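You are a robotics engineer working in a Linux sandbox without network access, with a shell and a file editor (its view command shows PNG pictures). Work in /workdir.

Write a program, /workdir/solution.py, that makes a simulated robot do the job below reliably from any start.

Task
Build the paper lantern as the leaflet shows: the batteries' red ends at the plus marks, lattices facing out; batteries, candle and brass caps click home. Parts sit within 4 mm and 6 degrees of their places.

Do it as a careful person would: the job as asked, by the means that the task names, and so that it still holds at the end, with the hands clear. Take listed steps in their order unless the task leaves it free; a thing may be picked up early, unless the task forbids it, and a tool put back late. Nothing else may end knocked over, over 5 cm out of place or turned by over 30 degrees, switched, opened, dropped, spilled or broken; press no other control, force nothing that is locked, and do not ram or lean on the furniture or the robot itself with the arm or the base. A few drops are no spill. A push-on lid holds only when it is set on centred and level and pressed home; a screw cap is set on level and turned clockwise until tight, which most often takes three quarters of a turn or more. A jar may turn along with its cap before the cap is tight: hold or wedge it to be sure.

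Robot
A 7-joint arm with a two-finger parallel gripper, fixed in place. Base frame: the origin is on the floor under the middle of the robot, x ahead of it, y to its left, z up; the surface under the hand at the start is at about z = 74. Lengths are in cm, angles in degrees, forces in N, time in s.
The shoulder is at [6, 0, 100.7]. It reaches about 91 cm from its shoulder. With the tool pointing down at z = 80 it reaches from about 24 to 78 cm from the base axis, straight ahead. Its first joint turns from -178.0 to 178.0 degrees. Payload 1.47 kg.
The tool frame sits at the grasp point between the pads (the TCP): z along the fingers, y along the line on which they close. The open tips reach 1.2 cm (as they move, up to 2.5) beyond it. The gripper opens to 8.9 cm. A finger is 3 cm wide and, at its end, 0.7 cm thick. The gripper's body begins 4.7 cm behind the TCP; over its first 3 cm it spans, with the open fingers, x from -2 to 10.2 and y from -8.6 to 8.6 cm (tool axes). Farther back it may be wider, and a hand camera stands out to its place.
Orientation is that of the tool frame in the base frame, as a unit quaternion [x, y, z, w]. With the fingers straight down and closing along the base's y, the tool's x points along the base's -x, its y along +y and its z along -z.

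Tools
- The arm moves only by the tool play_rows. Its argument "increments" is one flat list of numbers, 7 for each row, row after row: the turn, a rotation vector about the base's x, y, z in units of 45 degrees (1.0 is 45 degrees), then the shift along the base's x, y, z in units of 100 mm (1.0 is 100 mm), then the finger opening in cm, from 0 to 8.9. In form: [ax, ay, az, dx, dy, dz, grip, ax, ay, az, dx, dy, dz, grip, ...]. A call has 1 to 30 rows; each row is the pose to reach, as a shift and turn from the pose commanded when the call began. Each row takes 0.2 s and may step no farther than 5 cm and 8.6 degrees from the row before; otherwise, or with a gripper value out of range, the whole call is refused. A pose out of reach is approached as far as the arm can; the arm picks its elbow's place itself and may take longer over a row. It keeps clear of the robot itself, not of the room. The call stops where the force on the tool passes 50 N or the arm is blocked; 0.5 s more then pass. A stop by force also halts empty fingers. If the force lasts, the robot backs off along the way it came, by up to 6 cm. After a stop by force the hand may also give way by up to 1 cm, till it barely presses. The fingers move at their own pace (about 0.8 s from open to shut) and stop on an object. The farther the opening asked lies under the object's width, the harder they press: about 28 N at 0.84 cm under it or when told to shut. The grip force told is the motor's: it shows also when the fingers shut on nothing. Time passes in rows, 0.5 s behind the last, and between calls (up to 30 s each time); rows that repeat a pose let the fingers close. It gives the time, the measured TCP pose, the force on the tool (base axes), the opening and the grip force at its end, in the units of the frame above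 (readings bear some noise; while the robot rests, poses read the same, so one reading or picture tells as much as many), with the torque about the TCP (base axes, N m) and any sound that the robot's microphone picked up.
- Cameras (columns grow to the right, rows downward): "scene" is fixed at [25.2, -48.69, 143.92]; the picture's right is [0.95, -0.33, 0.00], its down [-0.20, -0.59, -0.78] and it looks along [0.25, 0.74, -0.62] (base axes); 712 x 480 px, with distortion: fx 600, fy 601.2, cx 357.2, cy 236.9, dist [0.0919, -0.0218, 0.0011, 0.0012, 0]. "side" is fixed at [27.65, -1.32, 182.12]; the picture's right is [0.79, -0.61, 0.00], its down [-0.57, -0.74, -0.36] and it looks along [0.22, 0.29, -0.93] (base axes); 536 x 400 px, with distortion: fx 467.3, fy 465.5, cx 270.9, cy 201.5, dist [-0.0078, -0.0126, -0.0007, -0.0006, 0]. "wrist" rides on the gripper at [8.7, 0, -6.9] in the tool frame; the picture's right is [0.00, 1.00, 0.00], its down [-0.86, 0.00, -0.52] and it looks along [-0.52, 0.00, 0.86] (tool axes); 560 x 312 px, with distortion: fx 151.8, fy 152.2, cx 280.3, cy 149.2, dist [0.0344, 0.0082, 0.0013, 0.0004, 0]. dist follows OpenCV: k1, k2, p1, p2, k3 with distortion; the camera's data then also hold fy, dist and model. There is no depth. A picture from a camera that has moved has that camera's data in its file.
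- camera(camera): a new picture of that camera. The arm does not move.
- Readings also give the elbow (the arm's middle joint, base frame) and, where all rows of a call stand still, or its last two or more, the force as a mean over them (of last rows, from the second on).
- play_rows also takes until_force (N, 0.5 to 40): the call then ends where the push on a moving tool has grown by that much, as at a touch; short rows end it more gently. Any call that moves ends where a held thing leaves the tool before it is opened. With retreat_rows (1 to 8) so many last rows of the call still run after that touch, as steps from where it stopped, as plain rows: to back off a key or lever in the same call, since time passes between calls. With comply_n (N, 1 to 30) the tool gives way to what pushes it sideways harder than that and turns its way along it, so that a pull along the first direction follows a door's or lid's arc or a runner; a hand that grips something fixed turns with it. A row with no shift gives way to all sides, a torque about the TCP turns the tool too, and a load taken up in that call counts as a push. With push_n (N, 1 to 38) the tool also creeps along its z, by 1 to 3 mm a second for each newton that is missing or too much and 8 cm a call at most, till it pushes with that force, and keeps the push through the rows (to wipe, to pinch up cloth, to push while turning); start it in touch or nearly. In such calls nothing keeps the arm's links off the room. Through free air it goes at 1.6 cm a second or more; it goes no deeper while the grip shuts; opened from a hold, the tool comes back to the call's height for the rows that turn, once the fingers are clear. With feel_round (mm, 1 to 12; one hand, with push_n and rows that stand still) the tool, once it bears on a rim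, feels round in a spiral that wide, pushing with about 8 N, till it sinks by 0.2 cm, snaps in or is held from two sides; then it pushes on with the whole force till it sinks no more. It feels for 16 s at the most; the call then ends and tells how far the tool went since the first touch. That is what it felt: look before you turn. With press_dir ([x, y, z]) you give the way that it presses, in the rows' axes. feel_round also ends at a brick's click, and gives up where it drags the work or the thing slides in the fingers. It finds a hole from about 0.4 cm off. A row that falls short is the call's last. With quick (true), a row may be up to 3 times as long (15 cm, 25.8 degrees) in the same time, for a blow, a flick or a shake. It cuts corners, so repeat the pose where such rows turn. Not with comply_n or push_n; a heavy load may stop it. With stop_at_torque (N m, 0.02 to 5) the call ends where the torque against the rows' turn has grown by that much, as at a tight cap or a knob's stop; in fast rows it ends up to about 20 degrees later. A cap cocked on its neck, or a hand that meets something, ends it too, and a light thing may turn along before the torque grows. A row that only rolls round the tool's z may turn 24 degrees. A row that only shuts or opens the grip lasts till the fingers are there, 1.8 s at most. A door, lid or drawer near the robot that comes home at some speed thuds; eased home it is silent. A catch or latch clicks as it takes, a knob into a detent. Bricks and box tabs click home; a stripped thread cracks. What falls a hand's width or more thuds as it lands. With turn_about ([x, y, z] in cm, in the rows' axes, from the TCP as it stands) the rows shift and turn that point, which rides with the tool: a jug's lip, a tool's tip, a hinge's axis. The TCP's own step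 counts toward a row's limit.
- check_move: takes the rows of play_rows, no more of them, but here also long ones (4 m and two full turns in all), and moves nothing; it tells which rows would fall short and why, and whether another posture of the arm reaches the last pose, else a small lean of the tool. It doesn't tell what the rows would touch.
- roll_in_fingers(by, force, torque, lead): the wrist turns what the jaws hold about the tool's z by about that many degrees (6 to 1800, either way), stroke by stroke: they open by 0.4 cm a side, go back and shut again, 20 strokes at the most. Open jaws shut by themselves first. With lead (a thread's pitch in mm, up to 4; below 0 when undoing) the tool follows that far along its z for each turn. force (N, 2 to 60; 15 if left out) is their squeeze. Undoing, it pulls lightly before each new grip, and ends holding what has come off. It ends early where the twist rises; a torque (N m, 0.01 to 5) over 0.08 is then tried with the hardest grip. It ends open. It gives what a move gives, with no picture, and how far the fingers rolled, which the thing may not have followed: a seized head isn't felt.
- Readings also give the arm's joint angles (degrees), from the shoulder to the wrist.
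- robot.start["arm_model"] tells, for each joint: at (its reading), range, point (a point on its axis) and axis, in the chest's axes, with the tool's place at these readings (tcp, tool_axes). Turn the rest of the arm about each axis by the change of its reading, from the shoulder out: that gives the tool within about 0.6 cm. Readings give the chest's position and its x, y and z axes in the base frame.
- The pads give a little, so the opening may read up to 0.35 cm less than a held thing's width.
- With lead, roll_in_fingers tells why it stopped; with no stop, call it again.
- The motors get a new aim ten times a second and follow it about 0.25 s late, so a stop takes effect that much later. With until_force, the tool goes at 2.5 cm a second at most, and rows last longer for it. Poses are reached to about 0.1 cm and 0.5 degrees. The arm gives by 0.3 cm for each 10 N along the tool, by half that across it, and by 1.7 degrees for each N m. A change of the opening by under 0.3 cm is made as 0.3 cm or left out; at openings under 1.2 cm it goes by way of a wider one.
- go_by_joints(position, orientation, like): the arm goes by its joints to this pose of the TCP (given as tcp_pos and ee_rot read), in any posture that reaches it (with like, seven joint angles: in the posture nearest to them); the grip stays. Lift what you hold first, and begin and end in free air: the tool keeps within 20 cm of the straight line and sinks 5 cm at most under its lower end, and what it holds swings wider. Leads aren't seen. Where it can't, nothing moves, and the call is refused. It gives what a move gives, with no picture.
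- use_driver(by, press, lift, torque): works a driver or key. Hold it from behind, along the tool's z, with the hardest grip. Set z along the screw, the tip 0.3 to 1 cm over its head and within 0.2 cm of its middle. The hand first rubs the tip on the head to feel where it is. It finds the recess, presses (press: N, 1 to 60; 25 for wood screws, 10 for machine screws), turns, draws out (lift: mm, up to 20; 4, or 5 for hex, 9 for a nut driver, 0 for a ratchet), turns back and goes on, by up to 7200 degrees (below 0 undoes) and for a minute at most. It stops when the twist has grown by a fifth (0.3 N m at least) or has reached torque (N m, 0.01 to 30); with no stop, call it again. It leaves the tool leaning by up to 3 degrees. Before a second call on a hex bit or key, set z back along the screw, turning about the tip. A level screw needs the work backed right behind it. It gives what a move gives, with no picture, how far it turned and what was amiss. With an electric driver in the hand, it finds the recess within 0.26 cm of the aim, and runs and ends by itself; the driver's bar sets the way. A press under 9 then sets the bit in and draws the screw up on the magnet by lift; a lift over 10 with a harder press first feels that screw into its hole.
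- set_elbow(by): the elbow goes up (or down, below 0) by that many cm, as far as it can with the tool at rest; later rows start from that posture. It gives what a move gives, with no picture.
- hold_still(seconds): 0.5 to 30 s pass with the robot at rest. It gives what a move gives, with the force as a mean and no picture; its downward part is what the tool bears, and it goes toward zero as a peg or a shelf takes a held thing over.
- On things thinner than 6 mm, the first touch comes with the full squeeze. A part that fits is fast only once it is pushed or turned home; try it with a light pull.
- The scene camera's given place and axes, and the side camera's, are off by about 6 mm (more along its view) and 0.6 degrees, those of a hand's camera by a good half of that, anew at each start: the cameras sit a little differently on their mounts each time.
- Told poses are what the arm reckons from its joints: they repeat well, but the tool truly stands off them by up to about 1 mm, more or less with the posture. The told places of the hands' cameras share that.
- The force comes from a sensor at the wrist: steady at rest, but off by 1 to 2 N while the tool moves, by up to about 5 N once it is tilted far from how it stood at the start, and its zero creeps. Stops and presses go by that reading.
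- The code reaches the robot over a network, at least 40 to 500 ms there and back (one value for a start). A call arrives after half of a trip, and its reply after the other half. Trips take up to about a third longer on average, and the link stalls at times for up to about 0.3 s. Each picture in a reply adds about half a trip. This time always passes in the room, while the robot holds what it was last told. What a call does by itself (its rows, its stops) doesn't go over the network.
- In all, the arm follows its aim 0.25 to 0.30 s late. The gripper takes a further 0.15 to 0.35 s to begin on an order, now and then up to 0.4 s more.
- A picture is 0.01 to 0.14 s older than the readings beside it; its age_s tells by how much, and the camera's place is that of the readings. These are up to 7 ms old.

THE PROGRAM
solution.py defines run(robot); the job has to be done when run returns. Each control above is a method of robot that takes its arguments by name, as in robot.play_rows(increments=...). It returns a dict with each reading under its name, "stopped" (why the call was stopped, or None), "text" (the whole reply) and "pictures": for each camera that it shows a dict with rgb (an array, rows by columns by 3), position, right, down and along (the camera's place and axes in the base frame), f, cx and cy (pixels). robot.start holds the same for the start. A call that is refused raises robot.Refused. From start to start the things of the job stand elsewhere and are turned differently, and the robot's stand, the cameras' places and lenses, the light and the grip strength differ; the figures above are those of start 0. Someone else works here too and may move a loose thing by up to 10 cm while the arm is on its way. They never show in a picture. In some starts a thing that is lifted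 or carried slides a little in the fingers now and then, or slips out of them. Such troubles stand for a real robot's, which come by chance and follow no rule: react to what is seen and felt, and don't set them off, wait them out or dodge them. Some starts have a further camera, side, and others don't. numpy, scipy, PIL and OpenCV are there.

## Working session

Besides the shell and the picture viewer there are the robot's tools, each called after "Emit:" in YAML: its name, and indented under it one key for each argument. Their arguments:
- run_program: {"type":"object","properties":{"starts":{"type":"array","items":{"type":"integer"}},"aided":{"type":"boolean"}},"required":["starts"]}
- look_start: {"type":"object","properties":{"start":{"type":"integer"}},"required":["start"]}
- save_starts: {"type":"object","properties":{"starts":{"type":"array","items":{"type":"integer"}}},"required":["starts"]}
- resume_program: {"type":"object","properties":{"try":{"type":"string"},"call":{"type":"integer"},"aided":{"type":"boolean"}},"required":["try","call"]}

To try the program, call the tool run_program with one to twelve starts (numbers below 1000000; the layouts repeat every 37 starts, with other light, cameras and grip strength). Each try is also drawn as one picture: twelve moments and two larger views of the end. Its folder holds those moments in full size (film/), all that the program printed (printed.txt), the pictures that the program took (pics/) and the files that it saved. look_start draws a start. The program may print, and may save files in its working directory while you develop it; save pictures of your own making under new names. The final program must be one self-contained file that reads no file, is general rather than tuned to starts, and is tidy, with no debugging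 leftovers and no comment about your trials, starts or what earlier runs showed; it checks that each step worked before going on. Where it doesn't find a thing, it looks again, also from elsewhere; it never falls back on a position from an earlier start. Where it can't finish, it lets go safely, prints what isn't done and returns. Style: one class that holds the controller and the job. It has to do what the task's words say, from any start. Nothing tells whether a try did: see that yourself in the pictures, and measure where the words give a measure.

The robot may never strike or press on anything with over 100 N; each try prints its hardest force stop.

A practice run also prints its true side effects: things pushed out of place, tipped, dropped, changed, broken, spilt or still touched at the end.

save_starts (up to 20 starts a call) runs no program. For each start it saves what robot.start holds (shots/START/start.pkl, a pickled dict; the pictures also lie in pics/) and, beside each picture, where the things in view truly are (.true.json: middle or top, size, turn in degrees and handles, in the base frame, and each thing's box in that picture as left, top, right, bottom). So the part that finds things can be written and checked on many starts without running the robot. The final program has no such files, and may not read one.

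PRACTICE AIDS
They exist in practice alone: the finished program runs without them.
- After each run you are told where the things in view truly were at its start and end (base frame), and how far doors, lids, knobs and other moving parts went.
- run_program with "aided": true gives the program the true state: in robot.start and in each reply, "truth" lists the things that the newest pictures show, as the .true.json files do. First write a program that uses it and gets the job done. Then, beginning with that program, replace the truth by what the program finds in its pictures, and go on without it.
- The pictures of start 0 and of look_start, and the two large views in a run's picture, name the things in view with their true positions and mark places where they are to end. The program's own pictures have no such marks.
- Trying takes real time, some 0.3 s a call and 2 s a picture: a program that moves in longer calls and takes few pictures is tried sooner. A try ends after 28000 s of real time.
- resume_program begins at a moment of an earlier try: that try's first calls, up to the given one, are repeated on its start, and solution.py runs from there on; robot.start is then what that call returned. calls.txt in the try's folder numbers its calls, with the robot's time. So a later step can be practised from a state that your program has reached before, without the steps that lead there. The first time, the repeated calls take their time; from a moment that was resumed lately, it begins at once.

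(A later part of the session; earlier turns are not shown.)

```bash
cd /workdir && cat src/e_plan.py
```

```text
# ---------------------------------------------------------------- reach and room

SHOULDER = np.array([6, 0, 100.7])
UPPER_ARM, FOREARM, WRIST_OFFSET, WRIST_RADIUS, HAND_LENGTH = 29.8, 35.1, 7.6, 7.0, 24.7


def dot(a, b):
    return (a * b).sum(-1)


def reach_to(points):
    """How far points are from the arm's axis."""
    return np.linalg.norm((points - SHOULDER)[..., :2], axis=-1)


def tilt_of(T):
    """How far the fingers are from pointing straight down."""
    return np.degrees(np.arccos(np.clip(-T[..., 2, 2], -1, 1)))


def wrist_of(T):
    """Where the forearm ends, counted from the shoulder."""
    along = T[..., :3, 2]
    out = T[..., :3, 3] - HAND_LENGTH * along - SHOULDER
    return out - WRIST_OFFSET * unit(out - dot(out, along)[..., None] * along)


def strain(T):
    """How awkward tool poses are for the arm with its elbow up and its wrist bent down; infinite if it can't."""
    along, wrist = T[..., :3, 2], wrist_of(T)
    span, level = np.linalg.norm(wrist, axis=-1), np.hypot(wrist[..., 0], wrist[..., 1])
    bend = np.arccos(np.clip((FOREARM ** 2 + span ** 2 - UPPER_ARM ** 2) / (2 * FOREARM * span), -1, 1))
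    dip = (np.arctan2(-wrist[..., 2], level) + bend + np.radians(12.75))[..., None]
    radial = unit(wrist * (1, 1, 0))
    forearm = np.cos(dip) * radial - np.sin(dip) * Z
    hinge = unit(np.cross(forearm, along))
    twist, flex, roll = (np.degrees(np.arccos(np.clip(dot(a, b), -1, 1)))
                         for a, b in ((hinge, np.cross(Z, radial)), (forearm, along), (-hinge, T[..., :3, 1])))
    cost = roll / 250 + ramp(roll, 120, 160) + ramp(span, 60, 64) + ramp(flex, 30, 14) + 1.5 * ramp(twist, 45, 85)
    possible = (span < 64) & (level > 14) & (flex > 14) & (flex < 160) & (twist < 85) & (roll < 160)
    return np.where(possible, cost, np.inf)


def lean_cost(tilt):
    """The price of working with the fingers that far from upright."""
    return np.where(tilt < 62, tilt / 30 + 2 * ramp(tilt, 42, 62), np.inf)


def to_polar(T):
    """Azimuth, radius and height about the arm's axis, the fingers' swing (two numbers) and their twist."""
    offset = T[:3, 3] - SHOULDER
    local = turn(Z, -bearing(offset)) @ T
    swing = unit(np.cross(-Z, local[:3, 2])) * tilt_of(T)
    upright = nudge(np.r_[0, 0, 0, -swing]) @ local
    return np.r_[bearing(offset), np.hypot(*offset[:2]), T[2, 3], swing[:2], bearing(upright[:3, 0])]


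def from_polar(p):
    swung = nudge(np.r_[p[1], 0, p[2], p[3], p[4], 0]) @ hand_pose((0, 0, 0), p[5])
    return shift(*SHOULDER[:2]) @ turn(Z, p[0]) @ swung


def polar_leg(a, b, step=4.0, turn_step=7.5):
    """The poses after a, up to b, on the way round the arm's axis."""
    d = b - a
    length = np.linalg.norm([np.radians(d[0]) * max(a[1], b[1]), d[1], d[2]])
    angle = np.hypot(abs(d[0] + d[5]) + abs(d[0]) * tilt_of(from_polar(b)) / 60, np.hypot(d[3], d[4]))
    count = int(max(length / step, angle / turn_step)) + 1
    return [from_polar(a + d * k / count) for k in range(1, count + 1)]


def straight_leg(A, B, step, turn_step=7.5):
    length, angle = apart(A, B)
    count = int(max(length / step, angle / turn_step)) + 1
    return [blend(A, B, k / count) for k in range(1, count + 1)]


def raised(p, height):
    """A polar pose taken up to a height and drawn in as far as the arm's reach asks."""
    q = np.r_[p[:2], max(p[2], height), p[3:]]
    for inward in np.arange(0, 30, 1.5):
        trial = q - (0, inward, 0, 0, 0, 0)
        if np.isfinite(strain(from_polar(trial * (1, 1, 1, 1, 1, 0)))):
            return trial
    return q


def room_of(things, slack=0.0):
    """The things as obstacles: points on their edges, and their larger solids. slack narrows the hand's berth."""
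    points, bodies = [np.zeros((1, 3))], []
    for item in things:
        for body in getattr(item.model, "room", item.model.solids):
            points.append(apply(item.pose, body.skin))
            if body.radius > 1.4:
                bodies.append(placed(item.pose, body))
    return SimpleNamespace(points=np.vstack(points), bodies=bodies, slack=slack)


def hand_load(opening, model=None, grip=None):
    """What moves with the tool, as solids, their place on the tool and the extra berth that they need."""
    solids = hand_solids(opening)
    load = [(solids[:4], np.eye(4), 0.0), (solids[4:] + HAND_CAMERA, np.eye(4), 0.4)]
    return load + ([(model.solids, grip, 0.0)] if model is not None else [])


def gap(T, load, room, enough=2.0):
    """About how far the load at a tool pose stays from the table and the obstacles."""
    least = enough
    if tilt_of(T) > 25:
        least = min(least, np.linalg.norm(room.points - SHOULDER - wrist_of(T), axis=1).min() - WRIST_RADIUS)
    for solids, place, berth in load:
        frame, berth = T @ place, berth - room.slack
        skin = apply(frame, np.vstack([body.skin for body in solids]))
        low, high = skin.min(0) - least - berth, skin.max(0) + least + berth
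        least = min(least, skin[:, 2].min() - TABLE - berth)
        points = apply(inverse(frame), room.points[((room.points > low) & (room.points < high)).all(1)])
        for body in solids if len(points) else ():
            near = points[dot(points - body.middle, points - body.middle) < (body.radius + least + berth) ** 2]
            if len(near):
                least = min(least, -depth_in(body, near).max() - berth)
        for body in room.bodies:
            if (body.middle > low - body.radius).all() and (body.middle < high + body.radius).all():
                least = min(least, -depth_in(body, skin).max() - berth)
        if least < 0:
            break
    return least


def route(start, goal, load, room):
    """Rows between two polar poses, over whatever stands between them; None if there is no way."""
    ends = np.array([gap(from_polar(p), load, room) - 0.1 for p in (start, goal)])
    for berth, at_ends in ((1.2, np.minimum(ends, 1.0)), (0.6, np.minimum(ends, 0.1))):
        for height in np.r_[0, np.arange(min(start[2], goal[2]) + 3, 122, 3)]:
            vias = [start, raised(start, height), raised(goal, height), goal]
            legs = [(a, b, need) for a, b, need in zip(vias, vias[1:], (at_ends[0], berth, at_ends[1]))
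                    if np.abs(a - b).max() > 1e-3]
            if all(gap(T, load, room) >= need for a, b, need in legs for T in polar_leg(a, b, 2.0)):
                return [T for a, b, _ in legs for T in polar_leg(a, b) + [from_polar(b)]] or [from_polar(goal)]
    return None


# Heading and pitch of the hand, and how far to the side the camera looks.
OUTLOOKS = spots(range(-135, 136, 15), (-15, 0, 15, 30, 45, 60), (0, -25, 25))
OUTLOOK_TURNS = np.array([hand_pose((0, 0, 0), heading, pitch) for heading, pitch, _ in OUTLOOKS])
OUTLOOK_SIGHTS = np.array([SIGHT * np.cos(a) + Y * np.sin(a) for a in np.radians(OUTLOOKS[:, 2])])


def vantage(point, distance, current, load, things, twist=None, earlier=()):
    """A tool pose from which the camera has a good look at a point, from another side than the earlier views."""
    room = room_of(things)
    screens = [(item.model.solids, item.pose) for item in things
               if np.linalg.norm(middle_of(item) - point) > 2 and item.model.radius > 4]
    turns = turn(Z, bearing(point - SHOULDER)) @ OUTLOOK_TURNS
    sights = np.einsum("nij,nj->ni", turns[:, :3, :3], OUTLOOK_SIGHTS)
    costs = np.abs(OUTLOOKS[:, 1]) / 50 + np.abs(OUTLOOKS[:, 2]) / 150 + ramp(sights[:, 2], -0.75, -0.5)
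    if twist is None:
        costs += np.arccos(np.clip((np.einsum("nij,ij->n", turns[:, :3, :3], current[:3, :3]) - 1) / 2, -1, 1)) / 2.5
    else:
        costs += np.abs(OUTLOOKS[:, 0] - twist) / 30
    for view in earlier:
        alike = sights @ unit(point - view.told[:3, 3])
        costs += 2.5 * ramp(alike, 0.74, 0.97) + 3 * ramp(alike, 0.97, 0.995)
    extras = np.array([0, 3, 7, 12, 18])
    poses = np.repeat(turns[:, None], len(extras), 1)
    eyes = point - (distance + extras)[:, None] * sights[:, None]
    poses[..., :3, 3] = eyes - (turns[:, :3, :3] @ CAMERA_PLACE)[:, None]
    costs, poses, best = (costs[:, None] + extras / 6 + strain(poses)).ravel(), poses.reshape(-1, 4, 4), (np.inf, None)
    for k in np.argsort(costs)[:600]:
        if costs[k] < best[0] and gap(poses[k], load, room) > 1.5:
            hidden = hidden_from(apply(poses[k], CAMERA_PLACE), point + spots([-1, 1], [-1, 1], [0.5]), screens).mean()
            best = min(best, (costs[k] + 3 * hidden, poses[k]), key=lambda choice: choice[0])
    return best[1]


# ---------------------------------------------------------------- grasps

# The least clearance, how much the fingers open to let go, and the height at which a part waits over its place.
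LEAST_GAP, RELEASE, HOVER = 0.1, 0.7, 3.0
# Where on the pads a part may be held: aside from their middle, and short of the best depth.
PAD_PLACES = np.array([(aside, short) for aside in (0, -0.6, 0.6, -1.1, 1.1, -1.9, 1.9, -3, 3)
                       for short in (0, 0.15, 0.35, 0.6, 0.8, 1.4)])


def hand_axes(item, manner):
    """The turns of the tool, in a thing's frame, in which it may be taken in this manner."""
    up = item.pose[2, :3]
    standing = manner.axes is None and abs(up[2]) > 0.85
    if manner.axes is None:
        first = 0 if standing else bearing(np.cross(up, Z))
        slants = {manner.slant, -manner.slant}
        axes = [(turn(Z, first + angle) @ turn(Y, slant))[:3, 0]
                for slant in slants for angle in range(0, 360, 45 if slant else 15)]
    else:
        axes = [side * axis for axis in manner.axes for side in (1, -1)]
    for axis in axes:
        start = unit(up - (up @ axis) * axis) if manner.slant or abs(axis[2]) > 0.9 else unit(Z - axis[2] * axis)
        for pitch in np.arange(0, 360, 7.5 if abs(up @ axis) < 0.72 else 360):
            along = -turn(axis, pitch)[:3, :3] @ start
            if up @ along < (-0.8 if standing else -0.42) and abs(up @ axis) < 0.72:
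                yield np.c_[np.cross(axis, along), axis, along]


def has_fallen(item):
    return item.model in PANELS and item.pose[2, 2] < 0.95


def scoops(item):
    """Grasps, with their manners, that take a fallen panel by an edge or a corner, the fingers slanted to it."""
    face, up = spots(np.arange(-5.45, 5.5, 10.9 / 44), [0], np.arange(0, 11.9, 11.8 / 48)), item.pose[2, :3]
    for pitch, aside, lap in spots(range(-60, 61, 15), np.arange(-6, 6.1), (0.9, 1.4, 2, 2.8)):
        frame = shift(z=5.9) @ turn(Y, pitch + 180) @ shift(aside)
        strip = apply(inverse(frame), face)
        strip = strip[np.abs(strip[:, 0]) < 1.5]
        if len(strip):
            frame = frame @ shift(z=strip[:, 2].min() + lap / 2)
            contacts = face[(np.abs(apply(inverse(frame), face)) < (1.5, 1, lap / 2)).all(1)]
            for slant in range(0, 41, 8) if len(contacts) > 25 else ():
                T = frame @ turn(X, slant * np.sign(up @ frame[:3, 1]))
                width, cost = 1.1 + lap * np.sin(np.radians(slant)), 1 + slant / 15 + 100 / len(contacts)
                manner = way([Y], width, frame[:3, 3], 0, contacts, 0, cost, thinnest=0.6)
                T = T @ shift(0, 0.25 * np.sign(up @ T[:3, 1]), lap / 2 - tip_reach(width))
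                fingers = np.vstack([body.corners for body in hand_solids(width)[:2]])
                if up @ T[:3, 2] < -0.47 and apply(item.pose @ T, fingers)[:, 2].min() > TABLE + 0.35:
                    yield from ((T @ turn(Z, roll), manner) for roll in (0, 180))


def distrust(item, tools):
    """The price of tool poses like those at which the thing has given trouble."""
    distances = [np.linalg.norm((tools - T)[..., :3, :] * (8, 8, 8, 1), axis=(-2, -1)) for T in item.shunned]
    return sum(3 * ramp(distance, 6, 2) for distance in distances)


def placing_cost(item, tools, rise):
    """The price of letting a thing go at these tool poses and rising from there."""
    return np.maximum(strain(tools), strain(moved(tools, rise * Z))) + distrust(item, tools)


def pick_options(item, held=None):
    """The grasps that the arm can reach: tool poses in the thing's frame, their manners and their costs."""
    if held:
        return inverse(held.grip)[None], [held.manner], np.zeros(1)
    floor = max(TABLE, apply(item.pose, item.model.corners)[:, 2].min() - 0.4)
    grasps, manners, costs = [], [], []
    for manner in WAYS[item.model.name]:
        tip = tip_reach(manner.width)
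        fingers = np.vstack([body.corners for body in hand_solids(manner.width)[:2]])
        aside, short = PAD_PLACES[PAD_PLACES[:, 1] < manner.depth + 0.25].T
        on_pad = np.c_[aside, 0 * aside, tip - manner.depth + short]
        for R in hand_axes(item, manner):
            contacts = ((manner.contacts - manner.anchor) @ R)[None] + on_pad[:, None]
            behind = tip - contacts[..., 2]
            touching = ((np.abs(contacts[..., 0]) < 1.36) & (behind > 0.17) & (behind < 3)).sum(1)
            places = manner.anchor - on_pad @ R.T
            lowest = apply(item.pose, places)[:, 2] + (fingers @ (item.pose[2, :3] @ R)).min()
            for k in np.flatnonzero((touching >= manner.least) & (lowest > floor + LEAST_GAP)):
                grasps.append(pose(R, places[k]))
                manners.append(manner)
                costs.append(manner.cost + 0.45 * abs(aside[k]) + 1.5 * short[k] + manner.least / touching[k])
    for grasp, manner in scoops(item) if has_fallen(item) else ():
        grasps.append(grasp)
        manners.append(manner)
        costs.append(manner.cost)
    grasps = np.array(grasps).reshape(-1, 4, 4)
    tools = item.pose @ grasps
    strains = [strain(T) for T in (tools, tools @ shift(z=-6), moved(tools, (lift_of(item) + 1.5) * Z))]
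    costs = costs + lean_cost(tilt_of(tools)) + np.max(strains, axis=0) + distrust(item, tools)
    keep = np.flatnonzero(np.isfinite(costs))
    return grasps[keep], [manners[k] for k in keep], costs[keep]


def lift_of(item):
    return 7 if has_fallen(item) else LIFT.get(item.model.name, 2.2)


def standoff(item, tool):
    """The pose from which the open fingers go straight to a grasp."""
    top = apply(inverse(tool) @ item.pose, item.model.corners)[:, 2].min()
    return tool @ shift(z=-np.clip(3.7 - top, 3, 7))


def straightened(grip, manner):
    """How a part lies in the tool's frame once the pads have closed on it."""
    if manner.slant:
        return grip
    closing = grip[1, :3]
    axes = [unit(closing * (1, 1, 0))] if manner.axes is None else [s * axis for axis in manner.axes for s in (1, -1)]
    axis = grip[:3, :3] @ max(axes, key=lambda other: other @ closing)
    anchor = apply(grip, manner.anchor)
    return shift(anchor[0], 0, anchor[2]) @ turn(np.cross(axis, Y), angle_between(axis, Y)) @ shift(*-anchor) @ grip


def least_gap(poses, room):
    least = 0.6
    for T, opening in poses:
        if least >= LEAST_GAP:
            least = min(least, gap(T, hand_load(opening), room, least))
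    return least


def pick_gap(item, tool, width, room):
    """The room that the hand has for a pick, and how far it should open."""
    closed = least_gap([(tool, width), (moved(tool, lift_of(item) * Z), width)], room)
    if closed < LEAST_GAP or gap(tool, [(HAND_BODY + HAND_CAMERA, np.eye(4), 0)], room_of([item])) < LEAST_GAP:
        return 0, width
    before = standoff(item, tool)
    for opening in (width + 1.8, width + 1.2, width + 0.7):
        least = min(closed, least_gap([(blend(tool, before, share), opening) for share in (0, 0.4, 1)], room))
        if least >= min(closed, 0.3) - 0.03:
            break
    return least, opening


def place_gap(tool, width, rise, room):
    leaving = [(moved(tool, share * rise * Z), width + RELEASE) for share in (0, 0.5, 1)]
    return least_gap([(tool, width)] + leaving, room)


def cheapest(item, grasps, manners, totals, placing, room, held):
    """Goes through a table of costs (grasp by goal) and yields the plans that have room, the best first.

    placing(g, k) gives the rest of a plan, or None. A tight pick costs more with each failure.
    """
    picks, waiting = {}, []
    order = np.argsort(totals, axis=None)[:np.isfinite(totals).sum()]
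    for g, k in zip(*np.unravel_index(order[:20000], totals.shape)):
        while waiting and waiting[0].cost <= totals[g, k] + 0.15:
            yield waiting.pop(0)
        if g not in picks:
            picks[g] = (1, None) if held else pick_gap(item, item.pose @ grasps[g], manners[g].width, room)
        plan = placing(g, k) if picks[g][0] >= LEAST_GAP else None
        if plan is not None:
            plan.grasp, plan.manner, plan.opening = grasps[g], manners[g], picks[g][1]
            tight = np.maximum(0, 0.25 - np.array([picks[g][0], plan.gap]))
            plan.cost = totals[g, k] + tight @ (3 * max(1, item.failures) ** 2, 3)
            waiting = sorted(waiting + [plan], key=lambda other: other.cost)
    yield from waiting


def seat_plans(item, seats, plinth, room, held=None):
    """Plans that take a thing straight to one of the seats; posts fill the far seats first."""
    grasps, manners, costs = pick_options(item, held)
    exact = [k for k in np.argsort(costs) if not manners[k].cost][:2000]
    grasps, manners, costs = grasps[exact], [manners[k] for k in exact], costs[exact]
    goals = [(seat, seat.pose @ turn(Z, k * 360 / item.model.twins)) for seat in seats for k in range(item.model.twins)]
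    places = np.array([plinth.pose @ T for _, T in goals])[None] @ grasps[:, None]
    rise, gaps = seats[0].entry + HOVER, {}
    totals, upright = np.full(places.shape[:2], np.inf), tilt_of(places) < 55
    tools = places[upright]
    totals[upright] = 2 * lean_cost(tilt_of(tools)) + placing_cost(item, tools, rise)
    reach = np.array([reach_to(apply(plinth.pose, T[:3, 3])) for _, T in goals])
    totals += 0.15 * (reach.max() - reach) * (item.model is POST)

    def placing(g, k):
        key = tuple(np.round(places[g, k, :3].ravel(), 2))
        if key not in gaps:
            gaps[key] = place_gap(places[g, k], manners[g].width, rise, room) if len(gaps) < 1500 else 0
        if gaps[key] >= LEAST_GAP:
            return SimpleNamespace(place=places[g, k], rise=rise, gap=gaps[key], seat=goals[k][0], goal=goals[k][1])

    return cheapest(item, grasps, manners, totals + costs[:, None], placing, room, held)


def free_spots(item, things, table):
    """Level places on the table or a mat with room round them for the thing, the handiest first."""
    others = [other for other in things if other is not item]
    points = np.vstack([apply(other.pose, body.skin) for other in others
                        for body in getattr(other.model, "room", other.model.solids)])
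    tree, tall = cKDTree(points[:, :2]), cKDTree(points[points[:, 2] > 80, :2])
    grid = spots(np.arange(0, 75, 2), np.arange(-60, 75, 2), [0])
    grid[:, 2] = ground_height(grid, [other for other in others if is_mat(other)])
    radius = reach_to(grid)
    inland = np.array([cv2.pointPolygonTest(table, tuple(p), True) - 1 for p in grid[:, :2]])
    clear = np.minimum(tree.query(grid[:, :2])[0], inland) * (inland > item.model.radius)
    for other in others:
        for body in getattr(other.model, "room", other.model.solids[:0 if is_mat(other) else None]):
            clear[depth_in(body, apply(inverse(other.pose), grid + 0.5 * Z)) > 0] = -1
    cost = (np.abs(radius - 45) / 10 - np.minimum(clear - item.model.radius, 4) / 2
            - np.minimum(tall.query(grid[:, :2])[0], 16) / 8 - np.minimum(inland, 15) / 10
            + np.linalg.norm(grid - middle_of(item), axis=1) / 25)
    usable = (clear > min(item.model.radius, 3) + 0.8) & (radius > 30) & (radius < 66)
    chosen = []
    for k in np.argsort(cost):
        if usable[k] and all(np.linalg.norm(grid[k] - spot) > 5 for spot in chosen):
            chosen.append(grid[k])
    return np.array(chosen[:10]).reshape(-1, 3)


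def spot_plans(item, up, places, room, held=None):
    """Plans that set a thing down at one of the places, with this axis of it up.

    Without an axis it is laid on its side, its top away from the robot.
    """
    grasps, manners, costs = pick_options(item, held)
    model, on_side = item.model, up is None
    holds = np.reshape([inverse(straightened(inverse(grasp), manner)) if model in PANELS else grasp
                        for grasp, manner in zip(grasps, manners)], (-1, 4, 4))
    ups = unit(-holds[:, :3, 2] * (1, 1, 0)) if on_side else np.tile(up, (len(holds), 1))
    tilts = np.degrees(np.arccos(np.clip(-dot(ups, holds[:, :3, 2]), -1, 1)))
    most = RIGHTS_ITSELF.get(model.name, 0) if on_side or not up[0] else 0
    leans = np.minimum(np.array([0, 0.5, 1]) * most, tilts[:, None])
    totals = costs[:, None] + 1.2 * lean_cost(tilts[:, None] - leans) + leans / 30
    stands = np.array([flat(*place, heading) for place in places for heading in range(0, 360, 30)]).reshape(-1, 4, 4)
    dislike, outward = np.arange(len(stands)) // 12 * 0.15, unit((stands[:, :3, 3] - SHOULDER) * (1, 1, 0))
    dislike += 1.5 * on_side * ramp(reach_to(stands[:, :3, 3]), 52, 66)
    taken = cKDTree(room.points[:, :2])

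    def placing(g, k):
        u = holds[g, :3, :3].T @ ups[g]
        hinge = unit(np.cross(u, -Z) + 1e-6 * Y)
        tool = hand_pose((0, 0, 0), 0) @ turn(hinge, tilts[g] - leans[g, k])
        part = tool @ inverse(holds[g])
        tool = moved(tool, -np.r_[apply(part, model.middle)[:2], apply(part, model.corners)[:, 2].min()])
        short = LEAST_GAP - gap(moved(tool, TABLE * Z), hand_load(manners[g].width + RELEASE), room_of([]))
        if short > (0.7 if held else 0):
            return None
        tool = moved(tool, (short + 0.02) * (short > 0) * Z)
        lie = tool @ turn(hinge, leans[g, k]) @ inverse(holds[g])
        lies = stands @ moved(lie, -np.r_[apply(lie, model.middle)[:2], apply(lie, model.corners)[:, 2].min()])
        cost = placing_cost(item, stands @ tool, HOVER) + dislike
        cost -= dot(lies[:, :3, 2], outward) * (on_side and model is not BATTERY)
        free = (s for s in np.argsort(cost)[:np.isfinite(cost).sum()]
                if taken.query(apply(lies[s], model.points[::4])[:, :2])[0].min() > 0.8)
        for s in itertools.islice(free, 20):
            left = place_gap(stands[s] @ tool, manners[g].width, HOVER, room)
            if left >= LEAST_GAP:
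                dislike[s] += 1
                dislike[s // 12 * 12:][:12] += 0.8
                return SimpleNamespace(place=stands[s] @ tool, rise=HOVER, gap=left, seat=None, goal=lies[s])

    return cheapest(item, grasps, manners, totals, placing, room, held)


def best_plan(item, seats, plinth, things, table, held=None, slack=0.0):
    """The best plan for a part: straight to a seat, or else to a place where it can be taken better.

    Without seats, any free place will do. A fallen post is first stood up, to show which way its grooves face.
    """
    model, room = item.model, room_of([other for other in things if other is not item], slack)
    fallen = model is POST and (held.origin if held else item.pose)[2, 2] < 0.9
    direct = next(seat_plans(item, seats, plinth, room, held), None) if seats and not fallen else None
    racked = model is POST and item.carrier is not None and bool(seats)
    if direct is not None and (racked or direct.cost < 6 + 3 * item.moves):
        return direct
    places = free_spots(item, things, table)

    def outlook(plan, up):
        """What it will cost to go on from where a plan leaves the part."""
        there, wanted, halfway = thing(model, plan.goal), seats[0].pose[2, :3], up is None or bool(up[0])
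        after = next(seat_plans(there, seats, plinth, room), None) if up is not None or model is not POST else None
        if after or model is BATTERY:
            return after.cost if after else 30
        onward = [wanted] if halfway else [X, -X] if up @ wanted < 0 else []
        after = next((plan for axis in onward for plan in spot_plans(there, axis, places, room)), None)
        return 16 - 8 * halfway + after.cost if after else 30 + halfway

    choices = [(direct.cost, direct)] if direct else []
    for up in RESTS.get(model.name, [Z]):
        laid_down = up is None and model is not BATTERY
        for plan in itertools.islice(spot_plans(item, up, places, room, held), 12 if seats else 1):
            ahead = outlook(plan, up) if seats else 0
            if ahead < 30 or item.moves < 5 and not racked:
                choices.append((1 + 0.3 * plan.cost + ahead + 3 * item.moves * laid_down, plan))
            if ahead < 4 + 11 * laid_down:
                break
        if choices and min(cost for cost, _ in choices) < 7:
            break
    return min(choices, key=lambda choice: choice[0])[1] if choices else None
```

```bash
cd /workdir && sed -n 1,430p src/m_builder.py
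```

```text
# ---------------------------------------------------------------- the builder

# The middle and half the width of the area that is searched.
WORKSPACE = (40, 10), 75
# Radius, height and azimuths of the rounds of first pictures.
SWEEPS = ((44, 114, (75, 35, -5, -45)), (52, 110, (95, 55, 15, -25, -65)), (38, 112, (85, 60, 30, 0, -30, -55)))
# How far the arm yields for each newton: sideways, and at the most when it presses down with a long reach.
GIVE, MOST_GIVE = 0.015, 0.12
# How high a part stands over its seat before it clicks, and how far a seated part may seem to be off.
DETENT, SEATED = 0.2, 0.45
# The offsets that are tried in turn: for rails on their pins, for panels at their grooves, for all other parts.
SWAYS = (0.6, 0.9, 1.1, 1.1, 1.3, 1.1, 1.3, 1.1)
ACROSS = (0, 0.09, -0.09, 0, 0.18, -0.18, 0.05, -0.05, 0.27, -0.27)
SEARCH_PATTERN = [(0, 0)] + [(r * np.cos(a), r * np.sin(a)) for r, count in ((0.15, 6), (0.3, 10))
                             for a in np.arange(count) * 2 * np.pi / count]


class LanternBuilder:
    """Moves the arm, keeps track of the things on the table and builds the lantern."""

    def __init__(self, robot):
        self.robot = robot
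        self.working_on = self.latched = None
        self.pictures = self.searches = 0
        self.read(robot.start)
        self.aim, self.asked = self.tool, min(self.opening, WIDEST)
        self.camera = self.fix = np.eye(4)
        self.casts = [colour_cast(robot.start["pictures"]["wrist"]["rgb"])]
        self.things, self.steps = [], leaflet_steps()
        self.table = self.plinth = self.held = None

    # ------------------------------------------------------------ moving

    def read(self, reply):
        self.reply = reply
        self.tool = pose(Rotation.from_quat(reply["ee_rot"]).as_matrix(), reply["tcp_pos"])
        self.force, self.opening = np.array(reply["ft_force"], float), reply["grip_width"]
        self.joints = np.array(reply["joint angles"], float)
        for sound in re.findall("snap|click|pop", reply["text"]):
            self.latched = None if sound == "pop" else self.working_on

    def play(self, rows, opening=None, **options):
        """Runs through tool poses and tells whether the arm got to the last of them."""
        self.asked = self.asked if opening is None else float(np.clip(opening, 0, WIDEST))
        while rows:
            count = 1
            while count < min(len(rows), 30) and apart(self.aim, rows[count])[1] < 120:
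                count += 1
            sent, rows = rows[:count], rows[count:]
            increments = [np.r_[rotation_between(self.aim, T) / 45, (T - self.aim)[:3, 3] / 10, self.asked]
                          for T in sent]
            self.read(self.robot.play_rows(increments=np.ravel(increments).tolist(), **options))
            halted = bool(self.reply["stopped"]) or "out of reach" in self.reply["text"]
            if "on the row's line" in self.reply["text"]:
                way = [blend(A, B, share) for A, B in zip([self.aim] + sent, sent) for share in np.linspace(0, 1, 11)]
                self.aim = min(way, key=lambda T: np.linalg.norm((T - self.tool)[:3, 3]))
            else:
                self.aim = self.tool if halted else sent[-1]
            if apart(self.aim, self.tool)[0] > 0.3 + MOST_GIVE * np.linalg.norm(self.force):
                self.aim, halted = self.tool, True
            if halted:
                return False
        return True

    def line(self, goal, step=2.0, opening=None, **options):
        return self.play(straight_leg(self.aim, goal, step), opening, **options)

    def rise(self, height, step=2.0):
        return self.line(moved(self.aim, height * Z), step)

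    def set_fingers(self, opening):
        self.play([self.aim] * 2, opening)

    def others(self, *items):
        """All things but these and the one in the hand."""
        left_out = [item.number for item in items] + ([self.held.item.number] if self.held else [])
        return [other for other in self.things if other.number not in left_out]

    def load(self, opening=None):
        if self.held:
            return hand_load(self.opening, self.held.item.model, self.held.grip)
        return hand_load(max(self.opening, opening or 0))

    def place_about_axis(self):
        """The aim in polar terms, its twist counted the way the wrist is wound."""
        place = to_polar(self.aim)
        if abs(place[5]) > 120 and place[5] * self.joints[6] > 0:
            place[5] -= 360 * np.sign(place[5])
        return place

    def follow_route(self, goal, opening=None):
        rows = route(self.place_about_axis(), goal, self.load(opening), room_of(self.others()))
        if rows is None:
            raise RuntimeError("there is no way for the hand")
        arrived = self.play(rows, opening)
        self.check_hold()
        return arrived

    def swing_to(self, goal, like):
        """Goes to a pose by the joints, in a posture like the given one; tells whether that could be done."""
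        try:
            self.read(self.robot.go_by_joints(position=goal[:3, 3].tolist(), like=np.array(like, float).tolist(),
                                              orientation=Rotation.from_matrix(goal[:3, :3]).as_quat().tolist()))
        except self.robot.Refused:
            return False
        self.aim = goal if apart(goal, self.tool)[0] < 0.25 else self.tool
        self.check_hold()
        return True

    def straighten_arm(self):
        """Brings the elbow, which wanders as the arm moves, back over the middle of the arm."""
        start, room = self.place_about_axis(), room_of(self.others())
        free = [p for p in (raised(start, start[2] + up) for up in range(0, 40, 4))
                if gap(from_polar(p), self.load(), room, 6) > 5]
        if free and free[0][2] > start[2]:
            self.follow_route(free[0])
        place = self.place_about_axis()
        posture = [place[0], self.joints[1], 0, self.joints[3], 0, self.joints[5], -place[5]]
        if self.joints[5] < 0 or not self.swing_to(self.aim, posture):
            self.rise(max(0, 108 - self.aim[2, 3]))
            self.swing_to(from_polar((place[0], 42, 112, 0, 0, 0)), [place[0], 0, 0, 100, 0, 80, 0])

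    def travel(self, goal, opening=None):
        """Goes to a pose, over whatever stands in the way."""
        if goal is None:
            raise RuntimeError("there is no place for the hand")
        for again in (False, True):
            if again or abs(self.joints[2]) > 50 or self.joints[5] < 0:
                self.straighten_arm()
            arrived = self.follow_route(to_polar(goal), opening)
            distance, angle = apart(self.tool, goal)
            if 0.13 < distance < 0.6 and angle < 3 and not self.reply["stopped"]:
                self.note("resync", None, round(distance, 2), round(angle, 1))  #DEV
                self.aim = self.tool
                arrived = self.line(goal)
            if arrived:
                return
            self.note("SHORT", None, self.reply["stopped"], np.round(apart(self.aim, goal), 1), self.joints)  #DEV
        raise RuntimeError("the arm did not get where it was sent")

    # ------------------------------------------------------------ looking

    def snap(self):
        picture = self.robot.camera(camera="wrist")["pictures"]["wrist"]
        if self.plinth is None:
            self.casts.append(colour_cast(picture["rgb"]))
        view = make_view(picture, self.tool, self.opening, np.median(self.casts, axis=0))
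        self.pictures += 1
        self.camera = blend(self.camera, inverse(self.tool) @ view.told, 1 / self.pictures)
        view.tool, view.fix = view.told @ inverse(self.camera), self.fix
        if self.held:
            self.held.item.pose = view.tool @ self.held.grip
        self.seen(view, picture)  #DEV
        return view

    def look_at(self, point, distance, twist=None, earlier=()):
        self.travel(vantage(np.array(point), distance, self.aim, self.load(), self.others(), twist, earlier))
        return self.snap()

    def look_round(self, point, distance, count=2):
        views = []
        for _ in range(count):
            views.append(self.look_at(point, distance, earlier=views))
        return views

    def screens(self, *items):
        """The things that may hide these from the camera."""
        return [other for other in self.things if not other.lost and all(other is not item for item in items)]

    def carried(self, item):
        return [other for other in self.things if other.carrier is item]

    def move(self, item, T):
        """Notes a new pose for a thing and for all that it carries."""
        change = (on_table(item.model, T) if is_large(item.model) else T) @ inverse(item.pose)
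        for other in [item] + self.carried(item):
            other.pose = change @ other.pose

    def set_lost(self, item, lost):
        for other in [item] + self.carried(item):
            other.lost, other.views = lost, []

    def collect(self, model, views, centre, half):
        """Searches the views for the things of a model that are lost or not yet known."""
        known = [item for item in self.things if item.model is model]
        lost = [item for item in known if item.lost]
        wanted = next(count for kind, count in STOCK if kind is model) - len(known) + len(lost)
        for result in search(model, views, self.screens(), self.table, centre, half, wanted) if wanted else ():
            if lost:
                item = lost.pop(np.argmin([apart(other.pose, result.pose)[0] for other in lost]))
            else:
                item = thing(model, result.pose)
                self.things += [item] + [thing(part, item.pose @ T, item) for part, T in RACKED.get(model.name, ())]
            self.move(item, result.pose)
            self.set_lost(item, False)
            item.views = result.views
            self.note("found", result)  #DEV

    def sweep(self, radius, height, azimuths):
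        views = []
        for azimuth in sorted(azimuths, reverse=bool(bearing(self.aim[:3, 3] - SHOULDER) > 15)):
            T = from_polar((azimuth, radius, height, 0, -20, 0))
            if gap(T, self.load(), room_of(self.others())) > 1.5:
                self.travel(T)
                views.append(self.snap())
        return views

    def survey(self):
        """Finds the table, the large things on it and as many of the small ones as show."""
        self.rise(max(0, 110 - self.aim[2, 3]))
        views = []
        for radius, height, azimuths in SWEEPS:
            views += self.sweep(radius, height, azimuths)
            self.table, self.things = table_outline(views, *WORKSPACE), []
            for model, _ in STOCK[:4] if self.table is not None else ():
                self.collect(model, views, *WORKSPACE)
            if sum(is_large(item.model) for item in self.things) == 4:
                break
        else:
            raise RuntimeError("the plinth, the mats and the leaflet were not all found")
        self.plinth = next(item for item in self.things if item.model is PLINTH)
        self.calibrate()
        for view in views:
            view.fix = self.fix
        for mat in [item for item in self.things if is_mat(item)]:
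            close = []
            for x in (8, -8):
                close.append(self.look_at(apply(mat.pose, (x, -9, 0)), 27, earlier=close))
            mat.views = mat.views + close
            views += close
        for item in self.things:
            if is_large(item.model) and item is not self.plinth:
                self.refit(item, item.views, (0.5, 0.5, 0.03, 0.1, 0.1, 2))
        for model, _ in STOCK[4:9]:
            self.collect(model, views, *WORKSPACE)

    def calibrate(self):
        """Finds how the camera sits on the hand from views of the plinth from all sides."""
        for _ in range(4):
            T, others = self.plinth.pose, self.screens(self.plinth)
            views = [self.look_at(T[:3, 3], distance, twist)
                     for twist, distance in ((-110, 19), (-20, 30), (15, 17), (110, 19))]
            for reaches in ((12, 10, 8, 6, 4, 3), (8, 6, 4, 3, 2, 1.5, 1.5, 1.5)):
                T = fit(PLINTH, on_table(PLINTH, T), views, (1, 1, 0.03, 0.1, 0.1, 3), others, reaches,
                        camera_spread=(0.4, 0.4, 0.6, 0.5, 0.5, 0.5)).pose
            self.note("calibrated", fit_level(PLINTH, T, views, [0.01] * 6, others, (1.5,)), np.round([agreement(PLINTH, T, view, others) for view in views], 2), vec(views[0].fix))  #DEV
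            if min(agreement(PLINTH, T, view, others) for view in views) > 0.38:
                self.fix = views[0].fix
                return self.move(self.plinth, T)
            self.find_again(self.plinth)
        raise RuntimeError("the plinth could not be measured")

    def refit(self, item, views, spread):
        """Measures a thing anew whose pose is nearly known; tells whether it is there."""
        model, others = item.model, self.screens(item)
        results = [fit_level(model, item.pose @ turn(X, lean), views, spread, others, (5, 4, 3, 2, 1.5, 1.5))
                   for lean in (LEANS if model in PANELS else (0,))]
        result = max(results, key=lambda other: other.worth + 0.05 * (other is results[0]))
        shifted = fits_round(model, item.pose, views, spread, others, (0.5, 1.1))
        result = max([result] + shifted, key=lambda other: other.score + 0.05 * (other is result))
        newest = agreement(model, result.pose, views[-1], others)
        self.note("refit", result, round(newest, 2), apply(result.pose, item.model.middle) - middle_of(item), rotation_between(item.pose, result.pose))  #DEV
        if newest < 0.25 or newest < 0.55 and result.colour < 0.25:
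            return False
        self.move(item, result.pose)
        item.views = views[-3:]
        return True

    def relocate(self, item, views, afresh=False):
        """Measures a part in views of which the last is new; tells whether it is still there."""
        if item.carrier is not None:
            return self.refit(item, views, IN_RACK)
        model, others = item.model, self.screens(item)
        result = locate(model, item.pose, views, others)
        if afresh:
            result = reconsidered(result, item, others)
        newest, alone = agreement(model, result.pose, views[-1], others), locate(model, result.pose, views[-1:], others)
        drift = np.linalg.norm(np.subtract(*project(views[-1], [middle_of(result), middle_of(alone)])))
        self.note("locate", result, getattr(result, "bars", ""), f"new {newest:.2f} alone {alone.score:.2f} {drift:.1f} up {result.pose[2, 2]:.2f}", apply(result.pose, item.model.middle) - middle_of(item))  #DEV
        if newest < 0.28 or not convincing(result) or alone.score > newest + 0.2 and drift > 4:
            if afresh or not convincing(alone) or misfit(model, alone.pose, item.pose) > 0.7:
                return False
            result, views = alone, views[-1:]
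        item.pose, item.views = twin_near(model, result.pose, item.pose), views[-3:]
        return True

    def measure_plinth(self, views, farthest=1.2):
        """Measures the plinth with all that is built on it; tells whether it is there."""
        plinth, parts = self.plinth, self.carried(self.plinth)
        model = joined(PLINTH, [(part.model, inverse(plinth.pose) @ part.pose) for part in parts])
        others, results = self.screens(plinth, *parts), []
        for radius in np.arange(0, farthest + 0.1, 0.4):
            results += [fit(model, moved(plinth.pose, by), views, (0.4, 0.4, 0.03, 0.1, 0.1, 2), others)
                        for by in ring(radius, 0, max(1, round(12 * radius)))]
            result = max(results, key=lambda other: other.score)
            if result.score > 0.48:
                break
        self.note("plinth", judged(result, views, others), len(results), (result.pose - plinth.pose)[:3, 3], round(rotation_between(plinth.pose, result.pose)[2], 1))  #DEV
        stayed = misfit(PLINTH, result.pose, plinth.pose) < 0.3
        if result.score < (0.25 if stayed else 0.36) or result.seen < 200:
            return False
        self.move(plinth, result.pose)
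        return True

    def try_haunts(self, item):
        """Whether a lost part is back where it was taken, or in the seat that it was being taken to."""
        model, others = item.model, self.screens(item)
        for T, carrier in item.haunts[:1] + item.haunts[1:][-1:]:
            if np.linalg.norm((apply(T, model.middle) - middle_of(item))[:2]) < 8:
                views = self.look_round(apply(T, model.middle), 17 + model.radius / 2)
                result = best_of(result for lean in (LEANS if model in PANELS else (0,)) for result in fits_round(
                    model, T @ turn(X, lean), views, IN_RACK, others, (0, 0.5, 1.1), (0, -15, 15)))
                if model in PANELS and misfit(model, result.pose, T) > 0.6:
                    result, carrier = locate(model, result.pose, views, others), None
                self.note("haunt", result, round(misfit(model, result.pose, T), 2))  #DEV
                if convincing(result) and misfit(model, result.pose, T) < (0.6 if carrier else 3.5):
                    item.pose, item.carrier, item.lost, item.views = result.pose, carrier, False, views
                    return True
        return False

    def find_again(self, item):
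        """Looks for a thing that is not where it was: first round about that place, then everywhere."""
        self.set_lost(item, True)
        if item.carrier is not None and not self.held:
            with contextlib.suppress(RuntimeError):
                self.find_again(item.carrier)
            self.set_lost(item.carrier, False)
            if self.refit(item, [self.look_at(middle_of(item), 22)], IN_RACK):
                return
            item.carrier, item.lost = None, True
        if self.try_haunts(item):
            return
        centre, views = np.r_[middle_of(item)[:2], MAT_TOP], []
        for distance in (32, 26, 26):
            views.append(self.look_at(centre, distance + 8 * is_large(item.model), earlier=views))
            if len(views) > 1:
                self.collect(item.model, views, centre, 14 + item.model.radius)
                if not item.lost:
                    return
        self.search_table(item.model)
        if item.lost:
            raise RuntimeError(f"a {item.model.name} was not found again")

    def find_plinth(self):
        """Finds the plinth anew; only a pose that also fits all that is built on it counts."""
        plinth, before = self.plinth, self.plinth.pose
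        if self.measure_plinth(self.look_round(before[:3, 3], 34), 2.4):
            return
        try:
            self.find_again(plinth)
            if not self.measure_plinth(self.look_round(plinth.pose[:3, 3], 30)):
                raise RuntimeError("the plinth was not found again")
        except RuntimeError:
            self.move(plinth, before)
            self.set_lost(plinth, False)
            raise

    def search_table(self, model):
        """Looks over the whole table for the missing things of a model, each time from other places."""
        self.searches += 1
        before = sum(item.model is model for item in self.screens())
        for radius, height, step in ((42, 110, 32), (58, 102, 24), (36, 104, 32)):
            azimuths = np.arange(self.searches * 0.38 % 1 * step - 70, 104, step)
            self.collect(model, self.sweep(radius, height, azimuths), *WORKSPACE)
            if sum(item.model is model for item in self.screens()) > before:
                return

    def inspect(self, item):
        """Takes a close look at a part, and finds it again if it has gone."""
        last_known, item.examined = item.pose, True
        for _ in range(3):
            if item.lost:
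                self.find_again(item)
            point, distance = middle_of(item), 15.5 + item.model.radius / 2
            if item.carrier:
                views = self.look_round(point, distance + 3, 1)
            else:
                views = self.look_round(point, distance, 3 if item.model in (POST, *PANELS) else 2)
            if self.relocate(item, views, afresh=True):
                return
            item.pose, item.lost = item.pose if item.carrier else last_known, True
        raise RuntimeError(f"a {item.model.name} could not be made out")

    # ------------------------------------------------------------ holding

    def check_hold(self):
        """Notes whether the held part has left the fingers, or has worked its way to their edge."""
        held = self.held
        if held and (self.opening < self.asked + 0.2 or "left the tool" in self.reply["text"]):
            T, self.held = self.tool @ held.grip, None
            held.item.pose = moved(T, (TABLE - apply(T, held.item.model.corners)[:, 2].min()) * Z)
            held.item.lost = True
            raise RuntimeError(f"a {held.item.model.name} slipped out of the fingers")
        if held and self.opening < held.width - 0.25:
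            held.width, held.shaky = self.opening, True

    def measure_hold(self, view):
        """Measures how the part lies between the pads, where it may have slid or swung; gives the fit."""
        held, model = self.held, self.held.item.model
        anchor = apply(held.grip, held.manner.anchor)
        T, pivot = view.tool @ held.grip, view.tool @ shift(*anchor)
        depth = tip_reach(self.opening) - apply(held.grip, held.manner.contacts)[:, 2].min()
        spins, play = ((-24, -12, 0, 12, 24), 6) if model is ROOF else ((0,), 0.3)
        result = fit(model, T, [view], (0.15, 0.01, 0.06, 0.2, 2, 0.3), (), (4, 3, 2, 1.5, 1.5), pivot)
        starts = [moved(pivot, -drop * Z) @ turn(Y, swing) @ turn(Z, spin)
                  for drop in np.arange(0, np.clip(depth, 0, 4) + 0.5, 0.42)
                  for swing in (-18, -8, 0, 8, 18) for spin in spins]
        spread = (0.15, 0.01, 0.3, 0.2, 4, play)
        slid = [fit(model, start @ inverse(pivot) @ T, [view], spread, (), (6, 4, 3, 2, 1.5), start)
                for start in starts]

        def merit(other):
            return other.score * min(1, 1.1 * other.seen / (result.seen + 1))

        best = max(slid, key=lambda other: merit(other) - 0.004 * apart(other.pose, T)[1])
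        self.note("hold", judged(result, [view], ()), vec(inverse(pivot) @ result.pose @ inverse(T) @ pivot)[::2], f"| alt {best.score:.2f} n{best.seen:.0f}", vec(inverse(pivot) @ best.pose @ inverse(T) @ pivot)[::2], self.opening)  #DEV
        if merit(best) - 0.004 * apart(best.pose, T)[1] > result.score + 0.08:
            result = best
            self.note("slid", judged(result, [view], ()), vec(inverse(pivot) @ result.pose @ inverse(T) @ pivot)[::2])  #DEV
        held.grip = straightened(inverse(view.tool) @ result.pose, held.manner)
        held.item.pose = view.tool @ held.grip
        return judged(result, [view], ())

    def has_slid(self, allowed=0.6):
        """Whether the held part lies much otherwise than when the fingers closed on it."""
        held = self.held
        distance, angle = apart(held.taken @ shift(*held.manner.anchor), held.grip @ shift(*held.manner.anchor))
        return distance > allowed or angle > 2.5 or held.shaky
```

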